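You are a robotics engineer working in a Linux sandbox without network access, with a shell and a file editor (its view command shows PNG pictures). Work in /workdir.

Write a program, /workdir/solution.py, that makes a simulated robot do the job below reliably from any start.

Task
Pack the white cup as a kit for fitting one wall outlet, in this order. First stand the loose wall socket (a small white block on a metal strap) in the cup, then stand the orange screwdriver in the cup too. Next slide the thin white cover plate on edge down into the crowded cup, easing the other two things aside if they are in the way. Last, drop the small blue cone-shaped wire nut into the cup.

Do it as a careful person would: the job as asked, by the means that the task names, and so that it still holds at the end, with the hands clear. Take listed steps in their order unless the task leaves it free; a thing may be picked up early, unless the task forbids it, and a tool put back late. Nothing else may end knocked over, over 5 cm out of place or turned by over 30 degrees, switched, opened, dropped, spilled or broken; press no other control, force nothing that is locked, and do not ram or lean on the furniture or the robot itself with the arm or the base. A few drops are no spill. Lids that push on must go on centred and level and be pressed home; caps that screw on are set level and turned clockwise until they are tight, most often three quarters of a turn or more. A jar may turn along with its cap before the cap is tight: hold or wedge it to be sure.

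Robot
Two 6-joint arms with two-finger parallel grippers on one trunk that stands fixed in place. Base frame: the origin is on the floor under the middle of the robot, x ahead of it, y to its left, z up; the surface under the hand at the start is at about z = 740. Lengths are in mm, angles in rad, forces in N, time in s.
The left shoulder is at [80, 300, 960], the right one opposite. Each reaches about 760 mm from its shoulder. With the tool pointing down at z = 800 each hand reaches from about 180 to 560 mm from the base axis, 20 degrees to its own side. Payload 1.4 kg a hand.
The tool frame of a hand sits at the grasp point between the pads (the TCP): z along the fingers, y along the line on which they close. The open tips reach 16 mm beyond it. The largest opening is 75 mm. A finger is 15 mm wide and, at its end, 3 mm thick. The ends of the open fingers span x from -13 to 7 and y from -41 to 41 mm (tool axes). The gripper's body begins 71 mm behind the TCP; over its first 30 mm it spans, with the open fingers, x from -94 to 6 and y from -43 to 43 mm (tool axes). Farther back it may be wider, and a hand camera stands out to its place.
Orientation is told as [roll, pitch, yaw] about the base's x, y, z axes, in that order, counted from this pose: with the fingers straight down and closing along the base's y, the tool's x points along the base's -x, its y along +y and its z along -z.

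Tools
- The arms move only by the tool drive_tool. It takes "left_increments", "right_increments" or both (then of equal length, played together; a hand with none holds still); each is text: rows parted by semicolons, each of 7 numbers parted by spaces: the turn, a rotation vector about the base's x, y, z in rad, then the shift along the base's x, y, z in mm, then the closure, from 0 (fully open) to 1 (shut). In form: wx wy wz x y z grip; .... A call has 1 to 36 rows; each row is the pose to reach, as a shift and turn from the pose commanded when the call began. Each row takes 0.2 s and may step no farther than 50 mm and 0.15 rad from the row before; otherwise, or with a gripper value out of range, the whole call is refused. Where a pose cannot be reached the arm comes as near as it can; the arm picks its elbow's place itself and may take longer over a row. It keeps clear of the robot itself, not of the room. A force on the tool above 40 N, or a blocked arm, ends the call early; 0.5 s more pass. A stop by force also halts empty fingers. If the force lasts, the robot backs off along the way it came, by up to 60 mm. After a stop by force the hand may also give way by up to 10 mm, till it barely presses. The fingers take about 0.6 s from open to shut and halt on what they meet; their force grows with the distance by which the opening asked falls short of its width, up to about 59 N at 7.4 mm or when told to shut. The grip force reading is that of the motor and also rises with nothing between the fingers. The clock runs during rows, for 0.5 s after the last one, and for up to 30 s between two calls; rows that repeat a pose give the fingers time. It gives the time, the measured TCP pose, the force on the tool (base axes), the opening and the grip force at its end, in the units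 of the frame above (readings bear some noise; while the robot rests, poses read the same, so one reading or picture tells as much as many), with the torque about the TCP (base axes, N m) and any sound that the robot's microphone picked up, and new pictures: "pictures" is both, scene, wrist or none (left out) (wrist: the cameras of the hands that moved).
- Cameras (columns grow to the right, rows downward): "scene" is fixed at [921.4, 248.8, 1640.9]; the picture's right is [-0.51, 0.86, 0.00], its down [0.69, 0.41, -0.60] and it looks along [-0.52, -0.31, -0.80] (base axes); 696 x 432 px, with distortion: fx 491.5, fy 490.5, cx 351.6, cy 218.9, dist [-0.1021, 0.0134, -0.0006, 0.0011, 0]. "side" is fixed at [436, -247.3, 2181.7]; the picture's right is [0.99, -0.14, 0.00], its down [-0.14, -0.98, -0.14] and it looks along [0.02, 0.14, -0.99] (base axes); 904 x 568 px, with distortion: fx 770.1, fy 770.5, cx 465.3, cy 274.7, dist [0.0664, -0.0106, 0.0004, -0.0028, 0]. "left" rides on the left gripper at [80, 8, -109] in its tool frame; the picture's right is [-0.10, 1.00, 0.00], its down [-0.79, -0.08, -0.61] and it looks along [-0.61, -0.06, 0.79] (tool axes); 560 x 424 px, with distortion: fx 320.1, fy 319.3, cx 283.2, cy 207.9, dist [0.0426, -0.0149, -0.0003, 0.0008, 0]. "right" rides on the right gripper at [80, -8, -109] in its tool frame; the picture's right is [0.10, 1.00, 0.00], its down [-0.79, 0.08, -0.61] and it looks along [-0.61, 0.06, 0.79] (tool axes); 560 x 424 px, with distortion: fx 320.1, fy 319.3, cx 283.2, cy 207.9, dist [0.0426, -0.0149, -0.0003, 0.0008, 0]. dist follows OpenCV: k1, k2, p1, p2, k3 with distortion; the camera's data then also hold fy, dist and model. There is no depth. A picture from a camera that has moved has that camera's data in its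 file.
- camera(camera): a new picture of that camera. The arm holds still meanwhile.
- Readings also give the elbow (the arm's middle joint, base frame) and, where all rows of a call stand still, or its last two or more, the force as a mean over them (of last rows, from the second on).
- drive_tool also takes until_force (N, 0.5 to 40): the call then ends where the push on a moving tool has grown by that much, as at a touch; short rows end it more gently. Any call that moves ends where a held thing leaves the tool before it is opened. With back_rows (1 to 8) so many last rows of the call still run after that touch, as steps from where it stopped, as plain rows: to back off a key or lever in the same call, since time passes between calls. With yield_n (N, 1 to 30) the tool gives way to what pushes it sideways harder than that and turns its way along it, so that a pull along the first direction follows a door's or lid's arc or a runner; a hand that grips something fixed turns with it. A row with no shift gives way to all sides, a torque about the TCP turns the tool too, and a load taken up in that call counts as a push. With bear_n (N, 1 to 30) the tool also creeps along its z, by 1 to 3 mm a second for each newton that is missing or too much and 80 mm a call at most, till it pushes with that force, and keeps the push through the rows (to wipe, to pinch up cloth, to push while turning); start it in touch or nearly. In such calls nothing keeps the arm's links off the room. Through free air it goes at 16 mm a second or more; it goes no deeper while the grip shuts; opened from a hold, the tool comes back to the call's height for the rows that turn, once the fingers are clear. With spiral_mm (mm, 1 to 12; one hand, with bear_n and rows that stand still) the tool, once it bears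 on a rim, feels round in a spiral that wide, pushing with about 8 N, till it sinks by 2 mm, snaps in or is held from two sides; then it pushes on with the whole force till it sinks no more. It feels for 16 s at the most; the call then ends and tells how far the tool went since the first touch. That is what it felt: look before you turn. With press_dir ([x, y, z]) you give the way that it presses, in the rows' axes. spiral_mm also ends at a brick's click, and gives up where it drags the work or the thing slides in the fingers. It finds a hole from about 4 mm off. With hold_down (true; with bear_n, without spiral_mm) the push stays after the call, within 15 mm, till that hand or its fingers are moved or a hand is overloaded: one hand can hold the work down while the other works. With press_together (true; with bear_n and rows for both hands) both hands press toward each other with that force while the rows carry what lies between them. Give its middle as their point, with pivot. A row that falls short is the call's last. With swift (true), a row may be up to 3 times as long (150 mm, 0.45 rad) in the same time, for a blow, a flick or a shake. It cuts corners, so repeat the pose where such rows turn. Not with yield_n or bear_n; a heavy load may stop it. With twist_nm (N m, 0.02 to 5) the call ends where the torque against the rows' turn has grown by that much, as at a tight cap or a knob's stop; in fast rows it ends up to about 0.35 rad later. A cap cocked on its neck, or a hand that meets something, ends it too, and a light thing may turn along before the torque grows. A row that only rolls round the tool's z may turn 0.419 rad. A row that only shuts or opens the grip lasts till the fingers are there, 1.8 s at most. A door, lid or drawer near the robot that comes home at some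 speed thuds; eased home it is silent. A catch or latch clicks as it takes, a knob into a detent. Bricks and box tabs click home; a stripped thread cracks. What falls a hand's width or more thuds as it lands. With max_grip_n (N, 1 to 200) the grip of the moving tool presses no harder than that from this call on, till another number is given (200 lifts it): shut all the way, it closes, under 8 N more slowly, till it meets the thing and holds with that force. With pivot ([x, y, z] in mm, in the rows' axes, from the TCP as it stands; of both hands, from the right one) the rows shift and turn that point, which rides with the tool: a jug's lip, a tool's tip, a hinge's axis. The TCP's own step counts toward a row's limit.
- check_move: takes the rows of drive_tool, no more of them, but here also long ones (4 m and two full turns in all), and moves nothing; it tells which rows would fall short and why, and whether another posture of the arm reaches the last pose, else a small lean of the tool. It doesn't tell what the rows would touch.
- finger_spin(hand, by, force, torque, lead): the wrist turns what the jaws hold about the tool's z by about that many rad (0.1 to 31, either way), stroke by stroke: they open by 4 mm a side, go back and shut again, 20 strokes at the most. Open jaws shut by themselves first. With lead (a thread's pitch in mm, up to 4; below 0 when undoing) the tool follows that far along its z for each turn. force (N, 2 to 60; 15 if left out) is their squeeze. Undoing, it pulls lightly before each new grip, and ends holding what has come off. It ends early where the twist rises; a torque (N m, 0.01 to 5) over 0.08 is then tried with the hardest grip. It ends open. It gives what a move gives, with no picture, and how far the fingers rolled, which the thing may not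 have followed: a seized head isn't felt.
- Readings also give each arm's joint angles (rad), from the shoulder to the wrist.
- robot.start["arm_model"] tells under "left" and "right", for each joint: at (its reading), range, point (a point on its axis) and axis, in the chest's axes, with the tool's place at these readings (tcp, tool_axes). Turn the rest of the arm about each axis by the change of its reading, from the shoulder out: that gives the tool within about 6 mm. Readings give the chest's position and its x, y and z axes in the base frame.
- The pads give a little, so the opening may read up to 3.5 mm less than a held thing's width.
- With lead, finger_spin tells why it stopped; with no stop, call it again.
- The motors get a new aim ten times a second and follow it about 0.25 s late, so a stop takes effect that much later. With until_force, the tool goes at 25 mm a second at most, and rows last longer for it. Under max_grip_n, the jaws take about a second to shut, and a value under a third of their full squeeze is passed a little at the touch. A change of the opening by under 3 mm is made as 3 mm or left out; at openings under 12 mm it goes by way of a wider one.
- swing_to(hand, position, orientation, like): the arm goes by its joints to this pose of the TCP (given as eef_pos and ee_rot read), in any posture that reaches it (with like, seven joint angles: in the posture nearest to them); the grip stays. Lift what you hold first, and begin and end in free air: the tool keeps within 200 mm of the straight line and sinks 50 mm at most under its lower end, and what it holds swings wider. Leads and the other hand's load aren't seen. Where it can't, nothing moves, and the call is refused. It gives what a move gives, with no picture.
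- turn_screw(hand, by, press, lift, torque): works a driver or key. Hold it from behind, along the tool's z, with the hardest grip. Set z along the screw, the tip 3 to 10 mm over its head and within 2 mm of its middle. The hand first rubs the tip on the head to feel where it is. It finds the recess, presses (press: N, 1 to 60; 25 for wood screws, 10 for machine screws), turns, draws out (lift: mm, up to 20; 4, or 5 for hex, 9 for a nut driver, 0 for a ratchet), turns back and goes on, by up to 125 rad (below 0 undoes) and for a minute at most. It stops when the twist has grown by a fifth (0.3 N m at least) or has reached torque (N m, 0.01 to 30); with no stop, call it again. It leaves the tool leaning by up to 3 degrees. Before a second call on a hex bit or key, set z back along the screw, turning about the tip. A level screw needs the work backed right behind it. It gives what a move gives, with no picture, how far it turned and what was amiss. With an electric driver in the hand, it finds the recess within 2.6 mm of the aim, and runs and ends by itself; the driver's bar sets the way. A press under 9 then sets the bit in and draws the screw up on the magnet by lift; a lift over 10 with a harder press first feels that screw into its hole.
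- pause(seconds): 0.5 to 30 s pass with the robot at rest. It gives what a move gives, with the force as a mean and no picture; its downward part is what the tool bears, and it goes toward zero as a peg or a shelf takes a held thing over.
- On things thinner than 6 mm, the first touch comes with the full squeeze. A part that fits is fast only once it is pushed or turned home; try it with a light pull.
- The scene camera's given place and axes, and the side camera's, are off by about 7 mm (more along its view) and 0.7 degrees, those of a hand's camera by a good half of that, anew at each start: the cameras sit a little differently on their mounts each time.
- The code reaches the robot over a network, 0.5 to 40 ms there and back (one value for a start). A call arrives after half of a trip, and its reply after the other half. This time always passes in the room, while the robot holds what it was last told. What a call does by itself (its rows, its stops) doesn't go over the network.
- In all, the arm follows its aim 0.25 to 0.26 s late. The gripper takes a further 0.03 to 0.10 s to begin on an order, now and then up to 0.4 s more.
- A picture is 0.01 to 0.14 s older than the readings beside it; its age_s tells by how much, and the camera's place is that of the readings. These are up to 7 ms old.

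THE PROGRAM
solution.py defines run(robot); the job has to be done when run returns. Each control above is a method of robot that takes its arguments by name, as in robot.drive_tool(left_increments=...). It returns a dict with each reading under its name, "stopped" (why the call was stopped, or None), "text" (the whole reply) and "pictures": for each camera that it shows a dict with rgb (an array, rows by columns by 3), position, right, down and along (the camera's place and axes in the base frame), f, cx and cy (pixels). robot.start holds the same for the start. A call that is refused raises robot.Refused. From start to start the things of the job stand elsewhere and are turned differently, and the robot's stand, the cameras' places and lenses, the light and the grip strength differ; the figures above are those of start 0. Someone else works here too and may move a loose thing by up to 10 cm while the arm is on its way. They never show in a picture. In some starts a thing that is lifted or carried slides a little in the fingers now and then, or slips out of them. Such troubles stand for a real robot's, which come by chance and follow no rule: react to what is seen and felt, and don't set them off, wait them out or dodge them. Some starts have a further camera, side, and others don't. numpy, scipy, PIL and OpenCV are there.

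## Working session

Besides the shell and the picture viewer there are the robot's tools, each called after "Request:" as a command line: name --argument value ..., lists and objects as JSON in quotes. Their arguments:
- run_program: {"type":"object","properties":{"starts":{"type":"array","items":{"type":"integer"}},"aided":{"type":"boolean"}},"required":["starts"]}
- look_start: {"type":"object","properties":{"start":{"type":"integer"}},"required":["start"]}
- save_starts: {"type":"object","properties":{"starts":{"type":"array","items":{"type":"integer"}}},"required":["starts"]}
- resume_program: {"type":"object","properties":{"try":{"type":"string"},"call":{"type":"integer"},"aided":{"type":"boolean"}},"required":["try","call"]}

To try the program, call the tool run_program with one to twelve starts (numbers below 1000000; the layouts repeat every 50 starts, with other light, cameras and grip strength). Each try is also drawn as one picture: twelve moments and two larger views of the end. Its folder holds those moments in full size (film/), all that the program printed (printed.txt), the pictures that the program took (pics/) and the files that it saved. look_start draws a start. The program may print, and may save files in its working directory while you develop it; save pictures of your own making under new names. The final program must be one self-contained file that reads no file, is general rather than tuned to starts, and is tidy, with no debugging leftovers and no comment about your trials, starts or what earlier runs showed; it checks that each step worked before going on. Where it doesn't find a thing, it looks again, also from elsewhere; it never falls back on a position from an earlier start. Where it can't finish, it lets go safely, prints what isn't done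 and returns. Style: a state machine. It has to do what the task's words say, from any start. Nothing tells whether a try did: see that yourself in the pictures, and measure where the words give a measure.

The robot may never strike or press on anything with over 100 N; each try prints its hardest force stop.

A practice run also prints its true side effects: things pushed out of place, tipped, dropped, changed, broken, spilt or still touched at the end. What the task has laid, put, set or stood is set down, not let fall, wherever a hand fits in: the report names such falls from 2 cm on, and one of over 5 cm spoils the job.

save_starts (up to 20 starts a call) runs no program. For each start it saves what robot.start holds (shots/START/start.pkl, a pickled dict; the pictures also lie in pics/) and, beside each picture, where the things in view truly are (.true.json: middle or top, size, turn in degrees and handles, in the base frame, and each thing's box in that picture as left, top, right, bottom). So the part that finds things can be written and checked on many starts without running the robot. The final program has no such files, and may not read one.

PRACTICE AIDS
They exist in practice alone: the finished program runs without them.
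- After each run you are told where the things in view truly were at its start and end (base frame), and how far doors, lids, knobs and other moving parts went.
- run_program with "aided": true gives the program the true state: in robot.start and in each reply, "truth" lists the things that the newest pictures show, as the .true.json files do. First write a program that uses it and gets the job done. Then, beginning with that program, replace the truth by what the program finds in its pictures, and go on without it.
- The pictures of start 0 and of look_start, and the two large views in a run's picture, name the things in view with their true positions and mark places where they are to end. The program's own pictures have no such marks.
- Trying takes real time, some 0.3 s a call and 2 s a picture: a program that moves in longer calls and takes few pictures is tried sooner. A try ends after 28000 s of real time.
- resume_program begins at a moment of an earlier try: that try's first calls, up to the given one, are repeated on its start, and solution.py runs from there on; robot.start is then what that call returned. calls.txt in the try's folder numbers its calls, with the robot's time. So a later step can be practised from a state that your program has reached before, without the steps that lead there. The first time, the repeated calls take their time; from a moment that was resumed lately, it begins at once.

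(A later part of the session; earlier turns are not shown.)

```bash
cd /workdir; ls; ls dev dev/src; wc -l dev/src/*.py; ls runs | tail -20
```

```text
dev
pics
runs
shots
solution.py
start0
dev:
__pycache__
back.py
build.py
col.py
cups.py
edge0.py
fing.pkl
fingfit.py
kin1.py
kin2.py
kin3.py
kinobs.pkl
lay.py
lib.py
m1.png
m2.png
m_cup.png
m_plate.png
m_socket.png
mk.py
mont.py
objfit.py
objfit2.py
ov.py
plan0.py
rect.py
show.py
smoke.py
sol.py
src
summ.py
t_cl.py
t_cup.py
t_drv.py
t_drv2.py
t_find.py
t_kf.py
t_kp.py
t_mv.py
t_mv2.py
t_plan.py
t_zone.py
truths.py
v1.py
v2.py
v3.py
viz.py
x1.py
x2.py
x3.py
x4.py
x_common.py

dev/src:
01_geometry.py
02_shapes.py
03_vision.py
04_bench.py
05_hand.py
06_plan.py
07_job.py
  191 dev/src/01_geometry.py
  148 dev/src/02_shapes.py
  328 dev/src/03_vision.py
   92 dev/src/04_bench.py
  159 dev/src/05_hand.py
  239 dev/src/06_plan.py
  433 dev/src/07_job.py
 1590 total
003_start0
004_start13
004_start17
004_start2
004_start25
004_start4
004_start7
005_start7
006_start13
007_start22
008_start22
009_start22
010_start22
011_start22
012_start22
013_start22
```

```bash
cd /workdir; cat dev/src/01_geometry.py dev/src/02_shapes.py
```

```text
"""Pack a cup with a wall socket, a screwdriver, a cover plate and a wire nut.

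Things are found by fitting their outlines to the camera pictures. Each fit also refines a model
of the arm's own errors, so that the hands go where the things truly are. The left hand packs the
cup; the right hand fetches the screwdriver and hands it over. The socket and the screwdriver are
leant against the cup's far wall, the plate goes down across the middle, and the nut drops into
the near half. The job is a state machine (class Job). Lengths are in mm, angles in rad.
"""
import itertools
import math

import cv2
import numpy as np

TABLE = 740.0
RIM = TABLE + 110.0
FLOOR = TABLE + 4.0
UP = np.array([0.0, 0.0, 1.0])
DEG = math.pi / 180
SIDES = {'left': 1, 'right': -1}


class Trouble(Exception):
    """A step did not work."""


# ------------------------------------------------------------------------------------ geometry

def turn(vector):
    return cv2.Rodrigues(np.array(vector, float))[0]


def turn_vector(rotation):
    return cv2.Rodrigues(np.array(rotation, float))[0].ravel()


def about_x(angle):
    return turn([angle, 0, 0])


def about_y(angle):
    return turn([0, angle, 0])


def about_z(angle):
    return turn([0, 0, angle])


def norm(vector):
    return float(np.linalg.norm(vector))


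def heading(angle):
    return np.array([math.cos(angle), math.sin(angle), 0.0])


def bearing(vector):
    return math.atan2(vector[1], vector[0])


def lattice(xs, ys, zs):
    return np.array(list(itertools.product(xs, ys, zs)), float)


def skew(v):
    return np.array([[0, -v[2], v[1]], [v[2], 0, -v[0]], [-v[1], v[0], 0]])


class Pose:
    """A place p and axes R (as columns). A twist is a shift and a turn about p, in outer axes."""

    def __init__(self, p=(0, 0, 0), R=np.eye(3)):
        self.p = np.array(p, float)
        self.R = np.array(R, float)

    def __matmul__(self, other):
        if isinstance(other, Pose):
            return Pose(self.p + self.R @ other.p, self.R @ other.R)
        return np.asarray(other, float) @ self.R.T + self.p

    def __add__(self, shift):
        return Pose(self.p + shift, self.R)

    def __sub__(self, shift):
        return Pose(self.p - shift, self.R)

    def inverse(self):
        return Pose(-self.p @ self.R, self.R.T)

    def twisted(self, twist):
        return Pose(self.p + twist[:3], turn(twist[3:]) @ self.R)

    def twist_to(self, other):
        return np.r_[other.p - self.p, turn_vector(other.R @ self.R.T)]

    def turned_about(self, point, rotation):
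        return Pose(point + rotation @ (self.p - point), rotation @ self.R)


def line(start, end, step, angle):
    """Even steps from one pose to another, none over this length and angle."""
    twist = start.twist_to(end)
    count = max(1, math.ceil(max(norm(twist[:3]) / step, norm(twist[3:]) / angle)))
    return [start.twisted(twist * k / count) for k in range(1, count + 1)]


def carry_twist(origin, point):
    """The matrix that restates a twist about origin as one about point."""
    matrix = np.eye(6)
    matrix[:3, 3:] = -skew(point - origin)
    return matrix


FINGERS_DOWN = np.diag([-1.0, 1.0, -1.0])


def tool_axes(yaw, pitch=0.0):
    """Fingers that close level, pitched from straight down toward the heading yaw."""
    return about_z(yaw) @ about_y(-pitch) @ FINGERS_DOWN


# ---------------------------------------------------------------------------------- kinematics

JOINT_RANGE = np.array([[-2.583, 3.019], [-1.536, 2.059], [0.035, 3.054],
                        [-1.536, 1.536], [0.035, 3.107], [-2.059, 2.059]])
UPPER_ARM = 264.0
FOREARM = math.hypot(245, 60)
FOREARM_BEND = math.atan2(60, 245)
SQUARE_POSTURE = np.array([0, 0, math.pi / 2, 0, math.pi / 2, 0])
SQUARE_AXES = np.array([[0.0, 0, 1], [0, 1, 0], [-1, 0, 0]])


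def shoulder(side):
    return np.array([60.0, 300.0 * SIDES[side], 919.0])


def outward(side, point):
    """The heading from an arm's first joint to a point."""
    return bearing(point - shoulder(side))


def forward(side, joints):
    """The tool's pose at these joint angles, with each joint's place and axis."""
    s = SIDES[side]
    points = np.array([[60, 0, 919], [80, 0, 960], [80, 0, 1224], [325, 0, 1284], [399, 0, 1284],
                       [434.3, 0, 1284], [565.3, 0, 1240]]) + [0, 300 * s, 0]
    axes = np.array([[0, 0, -s], [0, 1, 0], [0, 1, 0], [0, 1, 0], [0, 0, -s], [-s, 0, 0]], float)
    tool = SQUARE_AXES
    for i, change in enumerate(joints - SQUARE_POSTURE):
        rotation = turn(axes[i] * change)
        points[i + 1:] = (points[i + 1:] - points[i]) @ rotation.T + points[i]
        axes[i + 1:] = axes[i + 1:] @ rotation.T
        tool = rotation @ tool
    return Pose(points[6], tool), points[:6], axes


def inverse(side, pose):
    """Joint angles for a pose, and their least distance from a limit (below 0: out of reach)."""
    s = SIDES[side]
    wrist = pose @ [-44, 0, -166.3] - shoulder(side)
    azimuth = bearing(wrist)
    local = about_z(-azimuth) @ pose.R
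    pitch = math.atan2(-local[2, 2], local[0, 2])
    yaw = math.asin(max(-1.0, min(1.0, local[1, 2])))
    out = math.hypot(wrist[0], wrist[1]) - 20 - 74 * math.cos(pitch)
    up = wrist[2] - 41 + 74 * math.sin(pitch)
    cosine = (out * out + up * up - UPPER_ARM ** 2 - FOREARM ** 2) / (2 * UPPER_ARM * FOREARM)
    elbow = math.acos(max(-1.0, min(1.0, cosine)))
    lift = math.atan2(up, out) + math.atan2(FOREARM * math.sin(elbow),
                                            UPPER_ARM + FOREARM * math.cos(elbow))
    bend = math.remainder(pitch + lift - elbow - FOREARM_BEND, 2 * math.pi)
    rest = (about_y(pitch) @ about_z(yaw) @ SQUARE_AXES).T @ local
    joints = np.array([-s * azimuth, math.pi / 2 - lift, elbow + FOREARM_BEND, bend,
                       math.pi / 2 - s * yaw, -s * bearing(rest[:, 0])])
    if abs(cosine) > 1:
        return joints, 1 - abs(cosine)
    return joints, min(elbow / 2, (joints - JOINT_RANGE[:, 0]).min(),
                       (JOINT_RANGE[:, 1] - joints).min())


def jacobian(tool, points, axes):
    return np.vstack([np.cross(axes, tool.p - points).T, axes.T])


def droop(tool, points, axes):
    """How far each joint gives under the arm's weight, up to a common factor."""
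    weights = [((points[1] + points[2]) / 2, 1.2), ((points[2] + points[3]) / 2, 1.0),
               (points[4], 0.45), (points[5], 0.35), (tool @ [-20, 0, -70], 0.7)]
    torques = [sum(np.cross(at - points[j], -UP * mass) for at, mass in weights[j - 1:]) @ axes[j]
               for j in range(1, 6)]
    return np.r_[0, torques] * [0, 1, 1, 4, 4, 4] * 0.00981 * DEG


# -------------------------------------------------------------------------------------- shapes
# An outline is an array of rows: point (3), tangent (3), sign, plane. The sign tells whether the
# picture's plane is higher to the left of the tangent (1) or to its right (-1), or how likely so.
# A long thing's x runs along it, toward the end that goes down into the cup.

LIGHT, WARMTH, GREEN = range(3)


def stroke(start, end, count, sign, plane=LIGHT):
    start, end = np.array(start, float), np.array(end, float)
    points = start + np.outer((np.arange(count) + 0.5) / count, end - start)
    tangent = (end - start) / norm(end - start)
    return np.c_[points, np.tile([*tangent, sign, plane], (count, 1))]


def arc(centre, radius, start, end, count, sign, plane=LIGHT):
    angles = start + (end - start) * (np.arange(count) + 0.5) / count
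    cos, sin, zero = np.cos(angles), np.sin(angles), np.zeros(count)
    return np.c_[np.c_[cos, sin, zero] * radius + centre, -sin, cos, zero, zero + sign, zero + plane]


def placed(outline, pose):
    return np.c_[pose @ outline[:, :3], outline[:, 3:6] @ pose.R.T, outline[:, 6:]]


def rounded_box(centre, length, width, radius, sign, spacing):
    parts = []
    for k in range(4):
        a, b = (length / 2, width / 2) if k % 2 == 0 else (width / 2, length / 2)
        side = stroke([a, radius - b, 0], [a, b - radius, 0],
                      max(2, round(2 * (b - radius) / spacing)), sign)
        corner = arc([a - radius, b - radius, 0], radius, 0, math.pi / 2,
                     int(1.5 * radius / spacing), sign)
        parts.append(placed(np.vstack([side, corner]), Pose(centre, about_z(k * math.pi / 2))))
    return np.vstack(parts)


def flanks(low, high, eye, count, sign, plane=LIGHT):
    """Both flanks of a cone about z, given as (z, radius) at its ends, as the eye sees them."""
    parts = []
    for s in (1, -1):
        angle = bearing(eye) + s * math.acos(min(1.0, low[1] / norm(eye[:2])))
        ends = [heading(angle) * radius + UP * z for z, radius in (low, high)]
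        parts.append(stroke(*ends[::s], count, sign, plane))
    return np.vstack(parts)


def collar(z, radius, eye, count, sign, plane=LIGHT):
    """The part of a circle about z that faces the eye; its left is toward +z."""
    return arc(UP * z, radius, bearing(eye) - 1.0, bearing(eye) + 1.0, count, sign, plane)


Z_ALONG_X = Pose(R=about_y(math.pi / 2))
PLATE_EDGES = np.vstack([rounded_box([0, 0, 0.7], 114, 70, 3, 1, 5.5)]
                        + [rounded_box([x, 0, 1.5], 27, 32, 10, -1, 5) for x in (-19.5, 19.5)])
SOCKET_FACES = np.vstack([rounded_box([x, 0, 11.3], 27.7, 32.6, 3, 1, 3.5) for x in (-19.3, 19.3)])
SOCKET_STRAP = np.vstack([stroke([38 * s, y, 7.2], [51 * s, y, 7.2], 3, 0)
                          for s in (1, -1) for y in (9, -9)]
                         + [stroke([x, -8, 7.2], [x, 8, 7.2], 4, 0) for x in (52, -52)])
CUP_RIM = np.vstack([arc([0, 0, 0], 41.0, 0, 2 * math.pi, 40, -0.6),
                     arc([0, 0, 0], 49.0, 0, 2 * math.pi, 40, 0.4)])


def plate_outline(eye):
    return PLATE_EDGES


def socket_outline(eye):
    return np.vstack([SOCKET_FACES, SOCKET_STRAP])


def cup_outline(eye):
    return np.vstack([CUP_RIM, flanks((-104, 39.8), (-20, 43.6), eye, 12, 0),
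                      collar(-5.7, 49.0, eye, 12, 0), collar(-110, 39.0, eye, 8, 0)])


def driver_outline(eye):
    eye = Z_ALONG_X.inverse() @ eye
    sight = (eye - [0, 0, -87]) / norm(eye - [0, 0, -87])
    across = np.cross(UP, sight) / norm(np.cross(UP, sight))
    butt = Pose([0, 0, -86.5], np.c_[np.cross(across, sight), across, sight])
    return placed(np.vstack([
        placed(arc([0, 0, 0], 15.8, -0.7, 0.7, 5, 1, WARMTH), butt),
        flanks((-94, 15.2), (-87, 16.4), eye, 2, 1, WARMTH), collar(-86, 16.3, eye, 6, -1, WARMTH),
        flanks((-83, 16.5), (-52, 16.5), eye, 8, -1), flanks((-50, 16.3), (-25, 13.4), eye, 7, -1),
        collar(-22, 13.0, eye, 6, 1, WARMTH), flanks((-18, 12.5), (-2, 12.8), eye, 4, 1, WARMTH),
        flanks((12, 2.8), (85, 2.8), eye, 6, 0), flanks((90, 2.8), (99, 2.6), eye, 3, -1)]),
        Z_ALONG_X)


def finger_outline(opening):
    parts = []
    for s in (1, -1):
        tip, knee, root, inner_tip, inner_root = np.array(
            [[7.5, 1.6, 12.5], [7.8, 6.1, -14], [8, 23, -56], [-4.2, -0.7, 12], [-46, 0.5, -35]]
        ) * [1, s, 1] + [0, s * opening / 2, 0]
        parts += [stroke(tip, knee, 8, s), stroke(knee, root, 14, s),
                  stroke(inner_tip, inner_root, 14, -s)]
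    return np.vstack(parts)


def gripper_hulls(opening):
    """Convex parts that together cover what a hand's camera sees of its own gripper."""
    finger = np.array([[8, 1.6, 14], [8, 6, -14], [8, 25, -56], [8, 25, -70], [-60, 0, -50],
                       [-4, -0.6, 13], [7, -0.2, 14]])
    rail = np.array([[x, y, z] for x, z in ((8, -62), (-50, -56), (8, -100)) for y in (-60, 60)])
    return [rail] + [finger * [1, s, 1] + [0, s * opening / 2, 0] for s in (1, -1)]


class Shape:
    """What is known of a thing: its outline, how it rests, and how much room it takes."""

    def __init__(self, outline, height, half, proof, pattern=None, repeat=None):
        self.outline = outline      # as seen from a point in the thing's own axes
        self.height = height        # of its origin when it rests on the table
        self.half = np.array(half)  # half its length and width, and its top over the table
        self.proof = proof          # the least score of a sighting that is believed
        self.pattern = pattern      # the level part of the outline, to search by
        self.repeat = repeat        # the turn after which it looks the same


SHAPES = {
    'cup': Shape(cup_outline, RIM, (49, 49, 110), 0.45, CUP_RIM, 1e-3),
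    'socket': Shape(socket_outline, TABLE + 12.3, (52, 19, 25), 0.58, SOCKET_FACES, math.pi),
    'plate': Shape(plate_outline, TABLE + 3, (57, 35, 6), 0.56, PLATE_EDGES, math.pi),
    'screwdriver': Shape(driver_outline, TABLE + 15, (102, 17, 32), 0.55, repeat=2 * math.pi),
    'nut': Shape(None, TABLE + 11, (12, 12, 25), 0.4),
}


class Clutter:
    """A thing to keep off: its colour, the corners of what has that colour, and its bulk."""

    def __init__(self, colour, corners, yaws, bulk):
        self.colour, self.corners, self.yaws = colour, corners, yaws
        self.bulk = bulk            # parts, as half length, half width, border and height


CLUTTER = {
    'laser level': Clutter('green', np.vstack([lattice((-51, 51), (-29, 29), (12,)),
                                               lattice((-45, 45), (-24, 24), (93,))]),
                           np.arange(0, 180, 45) * DEG,
                           [(47, 24, 6, 96), (30, 30, 9, 60), (54, 29, 6, 14), (8, 0, 14, 108)]),
    'tape': Clutter('red', np.vstack([arc(UP * z, 50, 0, 2 * math.pi, 16, 0)[:, :3]
                                      for z in (0, 30)]), (0,), [(0, 0, 51, 31)]),
}
```

```bash
cd /workdir; cat dev/src/03_vision.py dev/src/04_bench.py
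```

```text
# -------------------------------------------------------------------------------------- vision

BENCH = np.array([[200.0, -520.0], [800.0, 700.0]])
CELL = 2.0
FAINT_SLOPE = 0.012
SIZE_DOUBT = 0.006


def sample(image, pixels):
    pixels = np.atleast_2d(pixels).astype(np.float32)
    flat = pixels.reshape(-1, pixels.shape[-2], 2)
    values = cv2.remap(image, flat[..., 0], flat[..., 1], cv2.INTER_LINEAR)
    return values.reshape(pixels.shape[:-1] + image.shape[2:])


def slopes(plane):
    return np.dstack([cv2.Sobel(plane, cv2.CV_32F, 1, 0), cv2.Sobel(plane, cv2.CV_32F, 0, 1)]) / 8


def directions(slope, faint=FAINT_SLOPE):
    return slope / (np.hypot(slope[..., :1], slope[..., 1:]) + np.float32(faint))


def camera_pose(picture):
    u, _, v = np.linalg.svd(np.array([picture['right'], picture['down'], picture['along']]).T)
    return Pose(picture['position'], u @ v)


class Camera:
    """A camera's lens and pose, and the part of its picture that nothing known hides."""

    def __init__(self, picture, pose):
        self.pose = pose
        self.focal = np.array([picture['f'], picture.get('fy', picture['f'])])
        self.middle = np.array([picture['cx'], picture['cy']])
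        self.lens = np.array(picture.get('dist', np.zeros(5)), float)
        self.clear = np.zeros(picture['rgb'].shape[:2], np.float32)
        self.clear[3:-3, 3:-3] = 1

    def project(self, points):
        local = (points - self.pose.p) @ self.pose.R
        depth = np.maximum(local[..., 2], 1.0)
        x, y = np.clip(local[..., 0] / depth, -1.3, 1.3), np.clip(local[..., 1] / depth, -1.3, 1.3)
        k1, k2, p1, p2 = self.lens[:4]
        rr = x * x + y * y
        scale = 1 + k1 * rr + k2 * rr * rr
        return np.stack([x * scale + 2 * p1 * x * y + p2 * (rr + 2 * x * x),
                         y * scale + 2 * p2 * x * y + p1 * (rr + 2 * y * y)],
                        -1) * self.focal + self.middle

    def ray(self, pixel):
        flat = cv2.undistortPoints(((np.array(pixel, float) - self.middle) / self.focal)
                                   .reshape(1, 1, 2), np.eye(3), self.lens).ravel()
        return self.pose.R @ [*flat, 1]

    def on_level(self, pixel, height):
        ray = self.ray(pixel)
        return self.pose.p + ray * (height - self.pose.p[2]) / min(ray[2], -1e-3)

    def shows(self, points):
        return sample(self.clear, self.project(np.atleast_2d(points))) > 0.9

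    def blind(self, points):
        """Leave out the part of the picture that lies behind these points' hull."""
        hull = cv2.convexHull(self.project(points).astype(np.int32))
        cv2.fillConvexPoly(self.clear, hull, 0)
        cv2.polylines(self.clear, [hull], True, 0, 7)


class View(Camera):
    """A picture, as planes of lightness and colour with their slopes."""

    def __init__(self, picture, pose):
        super().__init__(picture, pose)
        logs = np.log(cv2.GaussianBlur(picture['rgb'].astype(np.float32), (0, 0), 0.9) + 12)
        red, green, blue = logs.transpose(2, 0, 1)
        self.planes = np.dstack([logs.mean(2), red - blue, green - (red + blue) / 2])
        self.planes -= np.median(self.planes, axis=(0, 1))
        self.slopes = np.dstack([slopes(self.planes[..., LIGHT]),
                                 slopes(cv2.GaussianBlur(self.planes[..., WARMTH], (0, 0), 0.8))])
        self.fields = {}

    def edges(self, outline):
        """Where an outline falls in the picture, and the normals to its left."""
        pixels = self.project(outline[:, :3])
        along = self.project(outline[:, :3] + outline[:, 3:6]) - pixels
        along /= np.linalg.norm(along, axis=1, keepdims=True) + 1e-9
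        return pixels, np.c_[along[:, 1], -along[:, 0]]

    def agreement(self, outline, pixels, normals, field=None):
        """The picture's slope across an outline, with the sign that the outline expects."""
        slope = sample(self.slopes if field is None else field, pixels)
        slope = np.where(outline[:, 7:8] == LIGHT, slope[..., :2], slope[..., 2:])
        across = slope[..., 0] * normals[:, 0] + slope[..., 1] * normals[:, 1]
        along = slope[..., 0] * normals[:, 1] - slope[..., 1] * normals[:, 0]
        sign = outline[:, 6]
        return sign * across + (1 - np.abs(sign)) * (np.abs(across) - np.abs(along))

    def field(self, blur):
        """The slopes, each scaled to nearly unit length unless it is faint."""
        if blur not in self.fields:
            slope = cv2.GaussianBlur(self.slopes, (0, 0), blur) if blur else self.slopes
            faint = FAINT_SLOPE / (1 + blur)
            both = np.dstack([directions(slope[..., :2], faint),
                              directions(slope[..., 2:], 2 * faint)])
            self.fields[blur] = both * self.clear[..., None]
        return self.fields[blur]


class Sighting:
    """A fitted pose, the covariance of its twist, and how well the picture bears it out."""

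    def __init__(self, pose, covariance, score, share):
        self.pose, self.covariance, self.score, self.share = pose, covariance, score, share


def outline_at(view, outline, pose):
    return placed(outline(pose.inverse() @ view.pose.p), pose)


def slide(view, outline, poses, across, along):
    """Of some poses, shifted across and along the line of sight, the one that fits best."""
    sight = poses[0].p - view.pose.p
    steps = max(2, min(10, round(across * view.focal[0] / norm(sight) / 2)))
    axes = [view.pose.R[:, 0] * across, view.pose.R[:, 1] * across, sight / norm(sight) * along]
    grid = np.linspace(-1, 1, 2 * steps + 1)
    shifts = np.array(list(itertools.product(grid, grid, np.linspace(-1, 1, 7)))) @ axes
    scores = []
    for pose in poses:
        rows = outline_at(view, outline, pose)
        pixels = view.project(rows[:, :3] + shifts[:, None])
        agreement = view.agreement(rows, pixels, view.edges(rows)[1], view.field(1.3))
        scores.append(agreement @ (0.7 + 0.3 * np.abs(rows[:, 6])))
    which, where = np.unravel_index(np.argmax(scores), np.shape(scores))
    return poses[which] + shifts[where]


def fit(view, outline, guess, spread, reaches=(5, 4, 3, 2.5, 2, 2)):
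    """Draw a pose onto the picture's edges; spread is how far (mm, degrees) it may be off."""
    pose, prior = guess, np.diag((np.array(spread) * [1, 1, 1, DEG, DEG, DEG]) ** -2.0)
    for reach in reaches:
        rows = outline_at(view, outline, pose)
        pixels, normals = view.edges(rows)
        offsets = np.arange(-reach, reach + 0.1, 0.25)
        line = pixels + offsets[:, None, None] * normals
        sideways = normals[:, ::-1] * [1.5, -1.5]
        strength = sum(view.agreement(rows, line + k * sideways, normals) for k in (-1, 0, 1)) / 3
        peaks = np.zeros_like(strength)
        peaks[1:-1] = strength[1:-1] * ((strength[1:-1] >= strength[2:])
                                        & (strength[1:-1] >= strength[:-2]))
        best = (peaks * np.exp(-0.5 * (offsets / reach) ** 2)[:, None]).argmax(0)
        trust = np.clip(peaks[best, np.arange(len(rows))] / 0.02, 0, 1) * view.shows(rows[:, :3])
        trust *= (0.7 + 0.3 * np.abs(rows[:, 6])) * np.where(rows[:, 7] == LIGHT, 1, 0.7)
        pull = np.stack([((view.project(rows[:, :3] + axis * 0.1) - pixels) * normals).sum(1) * 10
                         for axis in np.eye(3)], 1)
        design = np.c_[pull, np.cross(rows[:, :3] - pose.p, pull)]
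        step = np.zeros(6)
        for soft in (reach, reach / 2, 0.7, 0.7):
            weights = trust ** 2 / (1 + ((offsets[best] - design @ step) / soft) ** 2) / 0.7 ** 2
            information = design.T * weights @ design + prior
            step = np.linalg.solve(information, design.T @ (weights * offsets[best])
                                   - prior @ guess.twist_to(pose))
        pose = pose.twisted(step)
    rows = outline_at(view, outline, pose)
    shown = view.shows(rows[:, :3])
    score = view.agreement(rows, *view.edges(rows), view.field(0)).sum() / max(shown.sum(), 20)
    covariance = np.linalg.inv(information)
    covariance[:3, :3] += np.outer(pose.p - view.pose.p, pose.p - view.pose.p) * SIZE_DOUBT ** 2
    return Sighting(pose, covariance, score, shown.mean())


def bench_grid(window, height):
    xs, ys = (np.arange(window[0][k], window[1][k], CELL) for k in (0, 1))
    return np.dstack([*np.meshgrid(xs, ys), np.full((len(ys), len(xs)), height)])


def pattern_guesses(view, shape, window, count):
    """Resting poses at which a level pattern best matches the picture, seen from above."""
    height = shape.height + shape.pattern[:, 2].mean()
    margin = shape.half[0] + 10
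    grid = bench_grid(window + [[-margin], [margin]], height)
    pixels = view.project(grid)
    clear = cv2.erode(sample(view.clear, pixels), np.ones((3, 3)))
    fineness = view.focal[0] * CELL / max(view.pose.p[2] - height, 60.0)
    light = cv2.GaussianBlur(view.planes[..., LIGHT], (0, 0), max(0.3, fineness / 2))
    field = directions(slopes(cv2.GaussianBlur(sample(light, pixels), (0, 0), 0.7)))
    field = cv2.GaussianBlur(field * clear[..., None], (0, 0), 0.9)
    half = int(margin / CELL)
    best, best_yaw = np.full(clear.shape, -1.0), np.zeros(clear.shape)
    for yaw in np.arange(0, shape.repeat, 7.5 * DEG):
        rows = placed(shape.pattern, Pose(R=about_z(yaw)))
        kernel = np.zeros((2 * half + 1, 2 * half + 1, 2), np.float32)
        cells = np.round(rows[:, :2] / CELL).astype(int) + half
        np.add.at(kernel, (cells[:, 1], cells[:, 0]), np.c_[-rows[:, 4], rows[:, 3]] * rows[:, 6:7])
        score = sum(cv2.filter2D(field[..., k], -1, kernel[..., k]) for k in (0, 1)) / len(rows)
        best_yaw[score > best] = yaw
        best = np.maximum(best, score)
    best[~inside(grid, window)] = -1
    guesses = []
    for _ in range(count):
        row, column = np.unravel_index(best.argmax(), best.shape)
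        guesses.append(Pose([*grid[row, column, :2], shape.height], about_z(best_yaw[row, column])))
        best[max(0, row - 5):row + 6, max(0, column - 5):column + 6] = -1
    return guesses


def inside(points, window):
    return ((points[..., :2] >= window[0]) & (points[..., :2] <= window[1])).all(-1)


COLOURS = {
    'orange': lambda warmth, green: (warmth > 0.5) & (green > -0.2) & (green < 0.04),
    'blue': lambda warmth, green: (warmth < -0.27) & (green < 0.04),
    'red': lambda warmth, green: (warmth > 0.45) & (green < -0.24),
    'green': lambda warmth, green: green > 0.3,
}


def blobs(view, colour, height, window=BENCH):
    """Patches of a colour, each as its place at this height, its area in mm2 and its pixels."""
    mask = COLOURS[colour](view.planes[..., WARMTH], view.planes[..., GREEN]) & (view.clear > 0)
    mask = cv2.morphologyEx(mask.astype(np.uint8), cv2.MORPH_CLOSE, np.ones((3, 3)))
    count, labels, stats, middles = cv2.connectedComponentsWithStats(mask)
    found = []
    for k in range(1, count):
        place = view.on_level(middles[k], height)
        if stats[k, 4] >= 6 and inside(place, window):
            scale = (place - view.pose.p) @ view.pose.R[:, 2] / view.focal[0]
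            found.append((place, stats[k, 4] * scale ** 2, np.argwhere(labels == k)[:, ::-1]))
    return found


def driver_guesses(view, shape, window):
    """Poses that put the screwdriver's neck on an orange patch and its grip on a dark bar."""
    bar = np.array([[[x, y, 0] for x in range(-68, -20, 6)] for y in (0, 26, -26)], float)
    ranked = []
    for neck, area, _ in blobs(view, 'orange', shape.height + 2, window):
        if 60 < area < 1300:
            poses = [Pose([*neck[:2], shape.height], about_z(yaw))
                     for yaw in np.arange(0, 360, 3) * DEG]
            pixels = view.project(np.array([pose @ bar for pose in poses]))
            light, clear = sample(view.planes, pixels)[..., LIGHT], sample(view.clear, pixels)
            contrast = (light[:, 1:] - light[:, :1]) * clear[:, 1:] * clear[:, :1]
            darkness = np.tanh(2 * contrast).mean((1, 2))
            darkness = sum(np.roll(darkness, k) for k in range(-2, 3))
            for _ in range(2):
                k = darkness.argmax()
                ranked.append((darkness[k], poses[k] @ Pose([8, 0, 0])))
                darkness[np.arange(k - 10, k + 11) % len(poses)] = -9
    return [pose for dark, pose in sorted(ranked, key=lambda item: -item[0])[:5] if dark > 0.5]


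def nut_sightings(view, shape, window):
    sightings = []
    for place, area, pixels in blobs(view, 'blue', shape.height, window):
        scale = (place - view.pose.p) @ view.pose.R[:, 2] / view.focal[0]
        extent = 4 * math.sqrt(np.linalg.eigvalsh(np.cov(pixels.T))[1]) * scale
        if 70 < area < 650 and extent < 45:
            score = 0.9 - 0.4 * abs(math.log(area / 280))
            covariance = np.diag([scale + 1] * 3 + [1] * 3) ** 2
            covariance[:3, :3] += np.outer(place - view.pose.p, place - view.pose.p)
            sightings.append(Sighting(Pose(place), covariance, score, 1.0))
    return sightings


def home_in(view, shape, guess, across):
    """Fit a resting thing to the picture from a rough guess."""
    along = min(25, max(across, 0.08 * norm(guess.p - view.pose.p)))
    yaws = (0,) if shape.repeat < DEG else (-8, -4, 0, 4, 8)
    guess = slide(view, shape.outline, [Pose(guess.p, about_z(a * DEG) @ guess.R) for a in yaws],
                  across, along)
    guess = slide(view, shape.outline, [guess], 4, along / 3)
    level = fit(view, shape.outline, guess, (10, 10, 5, 1.5, 1.5, 6), (5, 4, 3))
    return fit(view, shape.outline, level.pose, (15, 15, 15, 5, 5, 5), (3, 2, 2))


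def find(view, name, window=BENCH, expected=None):
    """Sightings of a thing at rest on the table within a window, the best first."""
    shape = SHAPES[name]
    if name == 'nut':
        sightings = nut_sightings(view, shape, window)
    else:
        guesses = (driver_guesses(view, shape, window) if shape.pattern is None
                   else pattern_guesses(view, shape, window, 4))
        sightings = [home_in(view, shape, guess, 8) for guess in guesses]
        if expected:
            sightings.append(home_in(view, shape, expected, 18))
    return sorted((s for s in sightings if s.share > 0.45), key=lambda s: -s.score)


def fit_silhouette(view, pixels, corners, start, yaws):
    """The pose on the table at which a convex body best covers a patch of pixels."""
    patch = np.zeros(view.clear.shape, np.uint8)
    cv2.fillConvexPoly(patch, cv2.convexHull(pixels.astype(np.int32)), 1)
    patch, clear = patch[::2, ::2], view.clear[::2, ::2] > 0

    def pose(state):
        return Pose([state[0], state[1], TABLE], about_z(state[2]))

    def misfit(state):
        cover = np.zeros(patch.shape, np.uint8)
        hull = cv2.convexHull((view.project(pose(state) @ corners) * 4).astype(np.int32))
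        cv2.fillConvexPoly(cover, hull, 1, shift=3)
        return ((cover != patch) & clear).sum() / patch.sum()

    def descend(state):
        for step in (16, 16, 8, 8, 8, 4, 4, 4, 2, 2, 1):
            moves = np.vstack([np.zeros(3), np.eye(3), -np.eye(3)]) * [step, step, step * DEG]
            state = min(state + moves, key=misfit)
        return state

    best = min((descend(np.r_[start[:2], yaw]) for yaw in yaws), key=misfit)
    return pose(best), misfit(best)


def find_clutter(view, name):
    """Where a thing stands that the hands must keep off, if the picture shows it well."""
    kind = CLUTTER[name]
    patches = [blob for blob in blobs(view, kind.colour, TABLE + kind.corners[:, 2].mean(),
                                      BENCH - [[0, 0], [120, 0]]) if blob[1] > 1200]
    if patches:
        place, _, pixels = max(patches, key=lambda blob: blob[1])
        pose, misfit = fit_silhouette(view, pixels, kind.corners, place, kind.yaws)
        if misfit < 0.6 and view.shows(pose @ kind.corners).mean() > 0.55:
            return Sighting(pose, None, 1 - misfit, 1.0)
    return None


# ------------------------------------------------------------------------- what is known so far

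# An arm's errors: six joint offsets, a shift of the whole arm, and how much it droops.
ERROR_MEAN = np.r_[np.zeros(6), 2.0, 0.0, 3.5, 0.06]
ERROR_SPREAD = np.r_[np.array([0.6, 0.7, 0.6, 2.6, 1.8, 2.3]) * DEG, 3.0, 3.0, 3.0, 0.05]
LOOK_NOISE = np.diag([0.9, 0.9, 0.9, 0.3 * DEG, 0.3 * DEG, 0.3 * DEG]) ** 2
HOME_LEVERS = {side: jacobian(*forward(side, inverse(side, Pose([395, 300 * s, 885],
                                                                FINGERS_DOWN))[0]))[:3]
               for side, s in SIDES.items()}


class Bench:
    """A Kalman filter over both arms' errors and the places (x, y, yaw) of the resting things."""

    def __init__(self):
        self.slots = {side: np.arange(10) + 10 * k for k, side in enumerate(SIDES)}
        self.slots.update({name: np.arange(3) + 20 + 3 * k for k, name in enumerate(SHAPES)})
        self.state = np.r_[ERROR_MEAN, ERROR_MEAN, np.zeros(3 * len(SHAPES))]
        self.covariance = np.diag(np.r_[ERROR_SPREAD, ERROR_SPREAD, np.ones(3 * len(SHAPES))] ** 2)
        self.known = set()
        self.clutter = {}

    def errors(self, side, joints):
        """What the joints' readings lack, and the shift of the whole arm."""
        error = self.state[self.slots[side]]
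        return (error[:6] + error[9] * droop(*forward(side, joints)),
                error[6:9] - HOME_LEVERS[side] @ error[:6])

    def true_pose(self, side, read):
        joints = inverse(side, read)[0]
        offsets, shift = self.errors(side, joints)
        return forward(side, joints + offsets)[0] + shift

    def joints_for(self, side, pose):
        """The joint readings that put the tool truly at a pose, and their margin of reach."""
        offsets, shift = self.errors(side, inverse(side, pose)[0])
        joints, margin = inverse(side, pose - shift)
        joints = joints - offsets
        return joints, min(margin + 0.03, (joints - JOINT_RANGE[:, 0]).min(),
                           (JOINT_RANGE[:, 1] - joints).min()) if margin > 0 else margin

    def pose(self, name):
        x, y, yaw = self.state[self.slots[name]]
        return Pose([x, y, SHAPES[name].height], about_z(yaw))

    def put(self, name, pose, spread=20.0):
        """Take it that a thing lies about here, whatever was known of it."""
        slot = self.slots[name]
        self.state[slot] = *pose.p[:2], bearing(pose.R[:, 0])
        self.covariance[slot, :] = self.covariance[:, slot] = 0
        self.covariance[slot, slot] = np.array([spread, spread, spread / 50]) ** 2
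        self.known.add(name)

    def observe(self, name, sighting, side, read):
        """Take in a hand camera's sighting. Tells whether it suits a thing at rest on the table."""
        before = self.state.copy(), self.covariance.copy(), set(self.known)
        if name in self.known and self.update(name, sighting, side, read, 30):
            return True
        self.put(name, sighting.pose, 40.0)
        if self.update(name, sighting, side, read, 45):
            return True
        self.state, self.covariance, self.known = before
        return False

    def update(self, name, sighting, side, read, gate):
        slot, seen = self.slots[name], sighting.pose
        yaw = self.state[slot[2]]
        if SHAPES[name].repeat:
            period = SHAPES[name].repeat
            self.state[slot[2]] += period * round((bearing(seen.R[:, 0]) - yaw) / period)
        tool, points, axes = forward(side, inverse(side, read)[0])
        levers = jacobian(tool, points, axes)
        effect = np.c_[levers, np.eye(6, 3), levers @ droop(tool, points, axes)]
        effect[:3, :6] -= HOME_LEVERS[side]
        carry = carry_twist(tool.p, seen.p)
        design = np.zeros((6, len(self.state)))
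        design[:, self.slots[side]] = -carry @ effect
        design[[0, 1, 5], slot] = 1
        surprise = self.pose(name).twist_to(seen)
        noise = 2 * sighting.covariance + carry @ LOOK_NOISE @ carry.T
        expected = design @ self.covariance @ design.T + noise
        misfit = surprise @ np.linalg.solve(expected, surprise)
        if misfit > gate:
            return False
        expected += noise * max(0.0, misfit / 10 - 1)
        gain = self.covariance @ design.T @ np.linalg.inv(expected)
        self.state += gain @ surprise
        self.covariance -= gain @ design @ self.covariance
        self.covariance = (self.covariance + self.covariance.T) / 2
        return True
```

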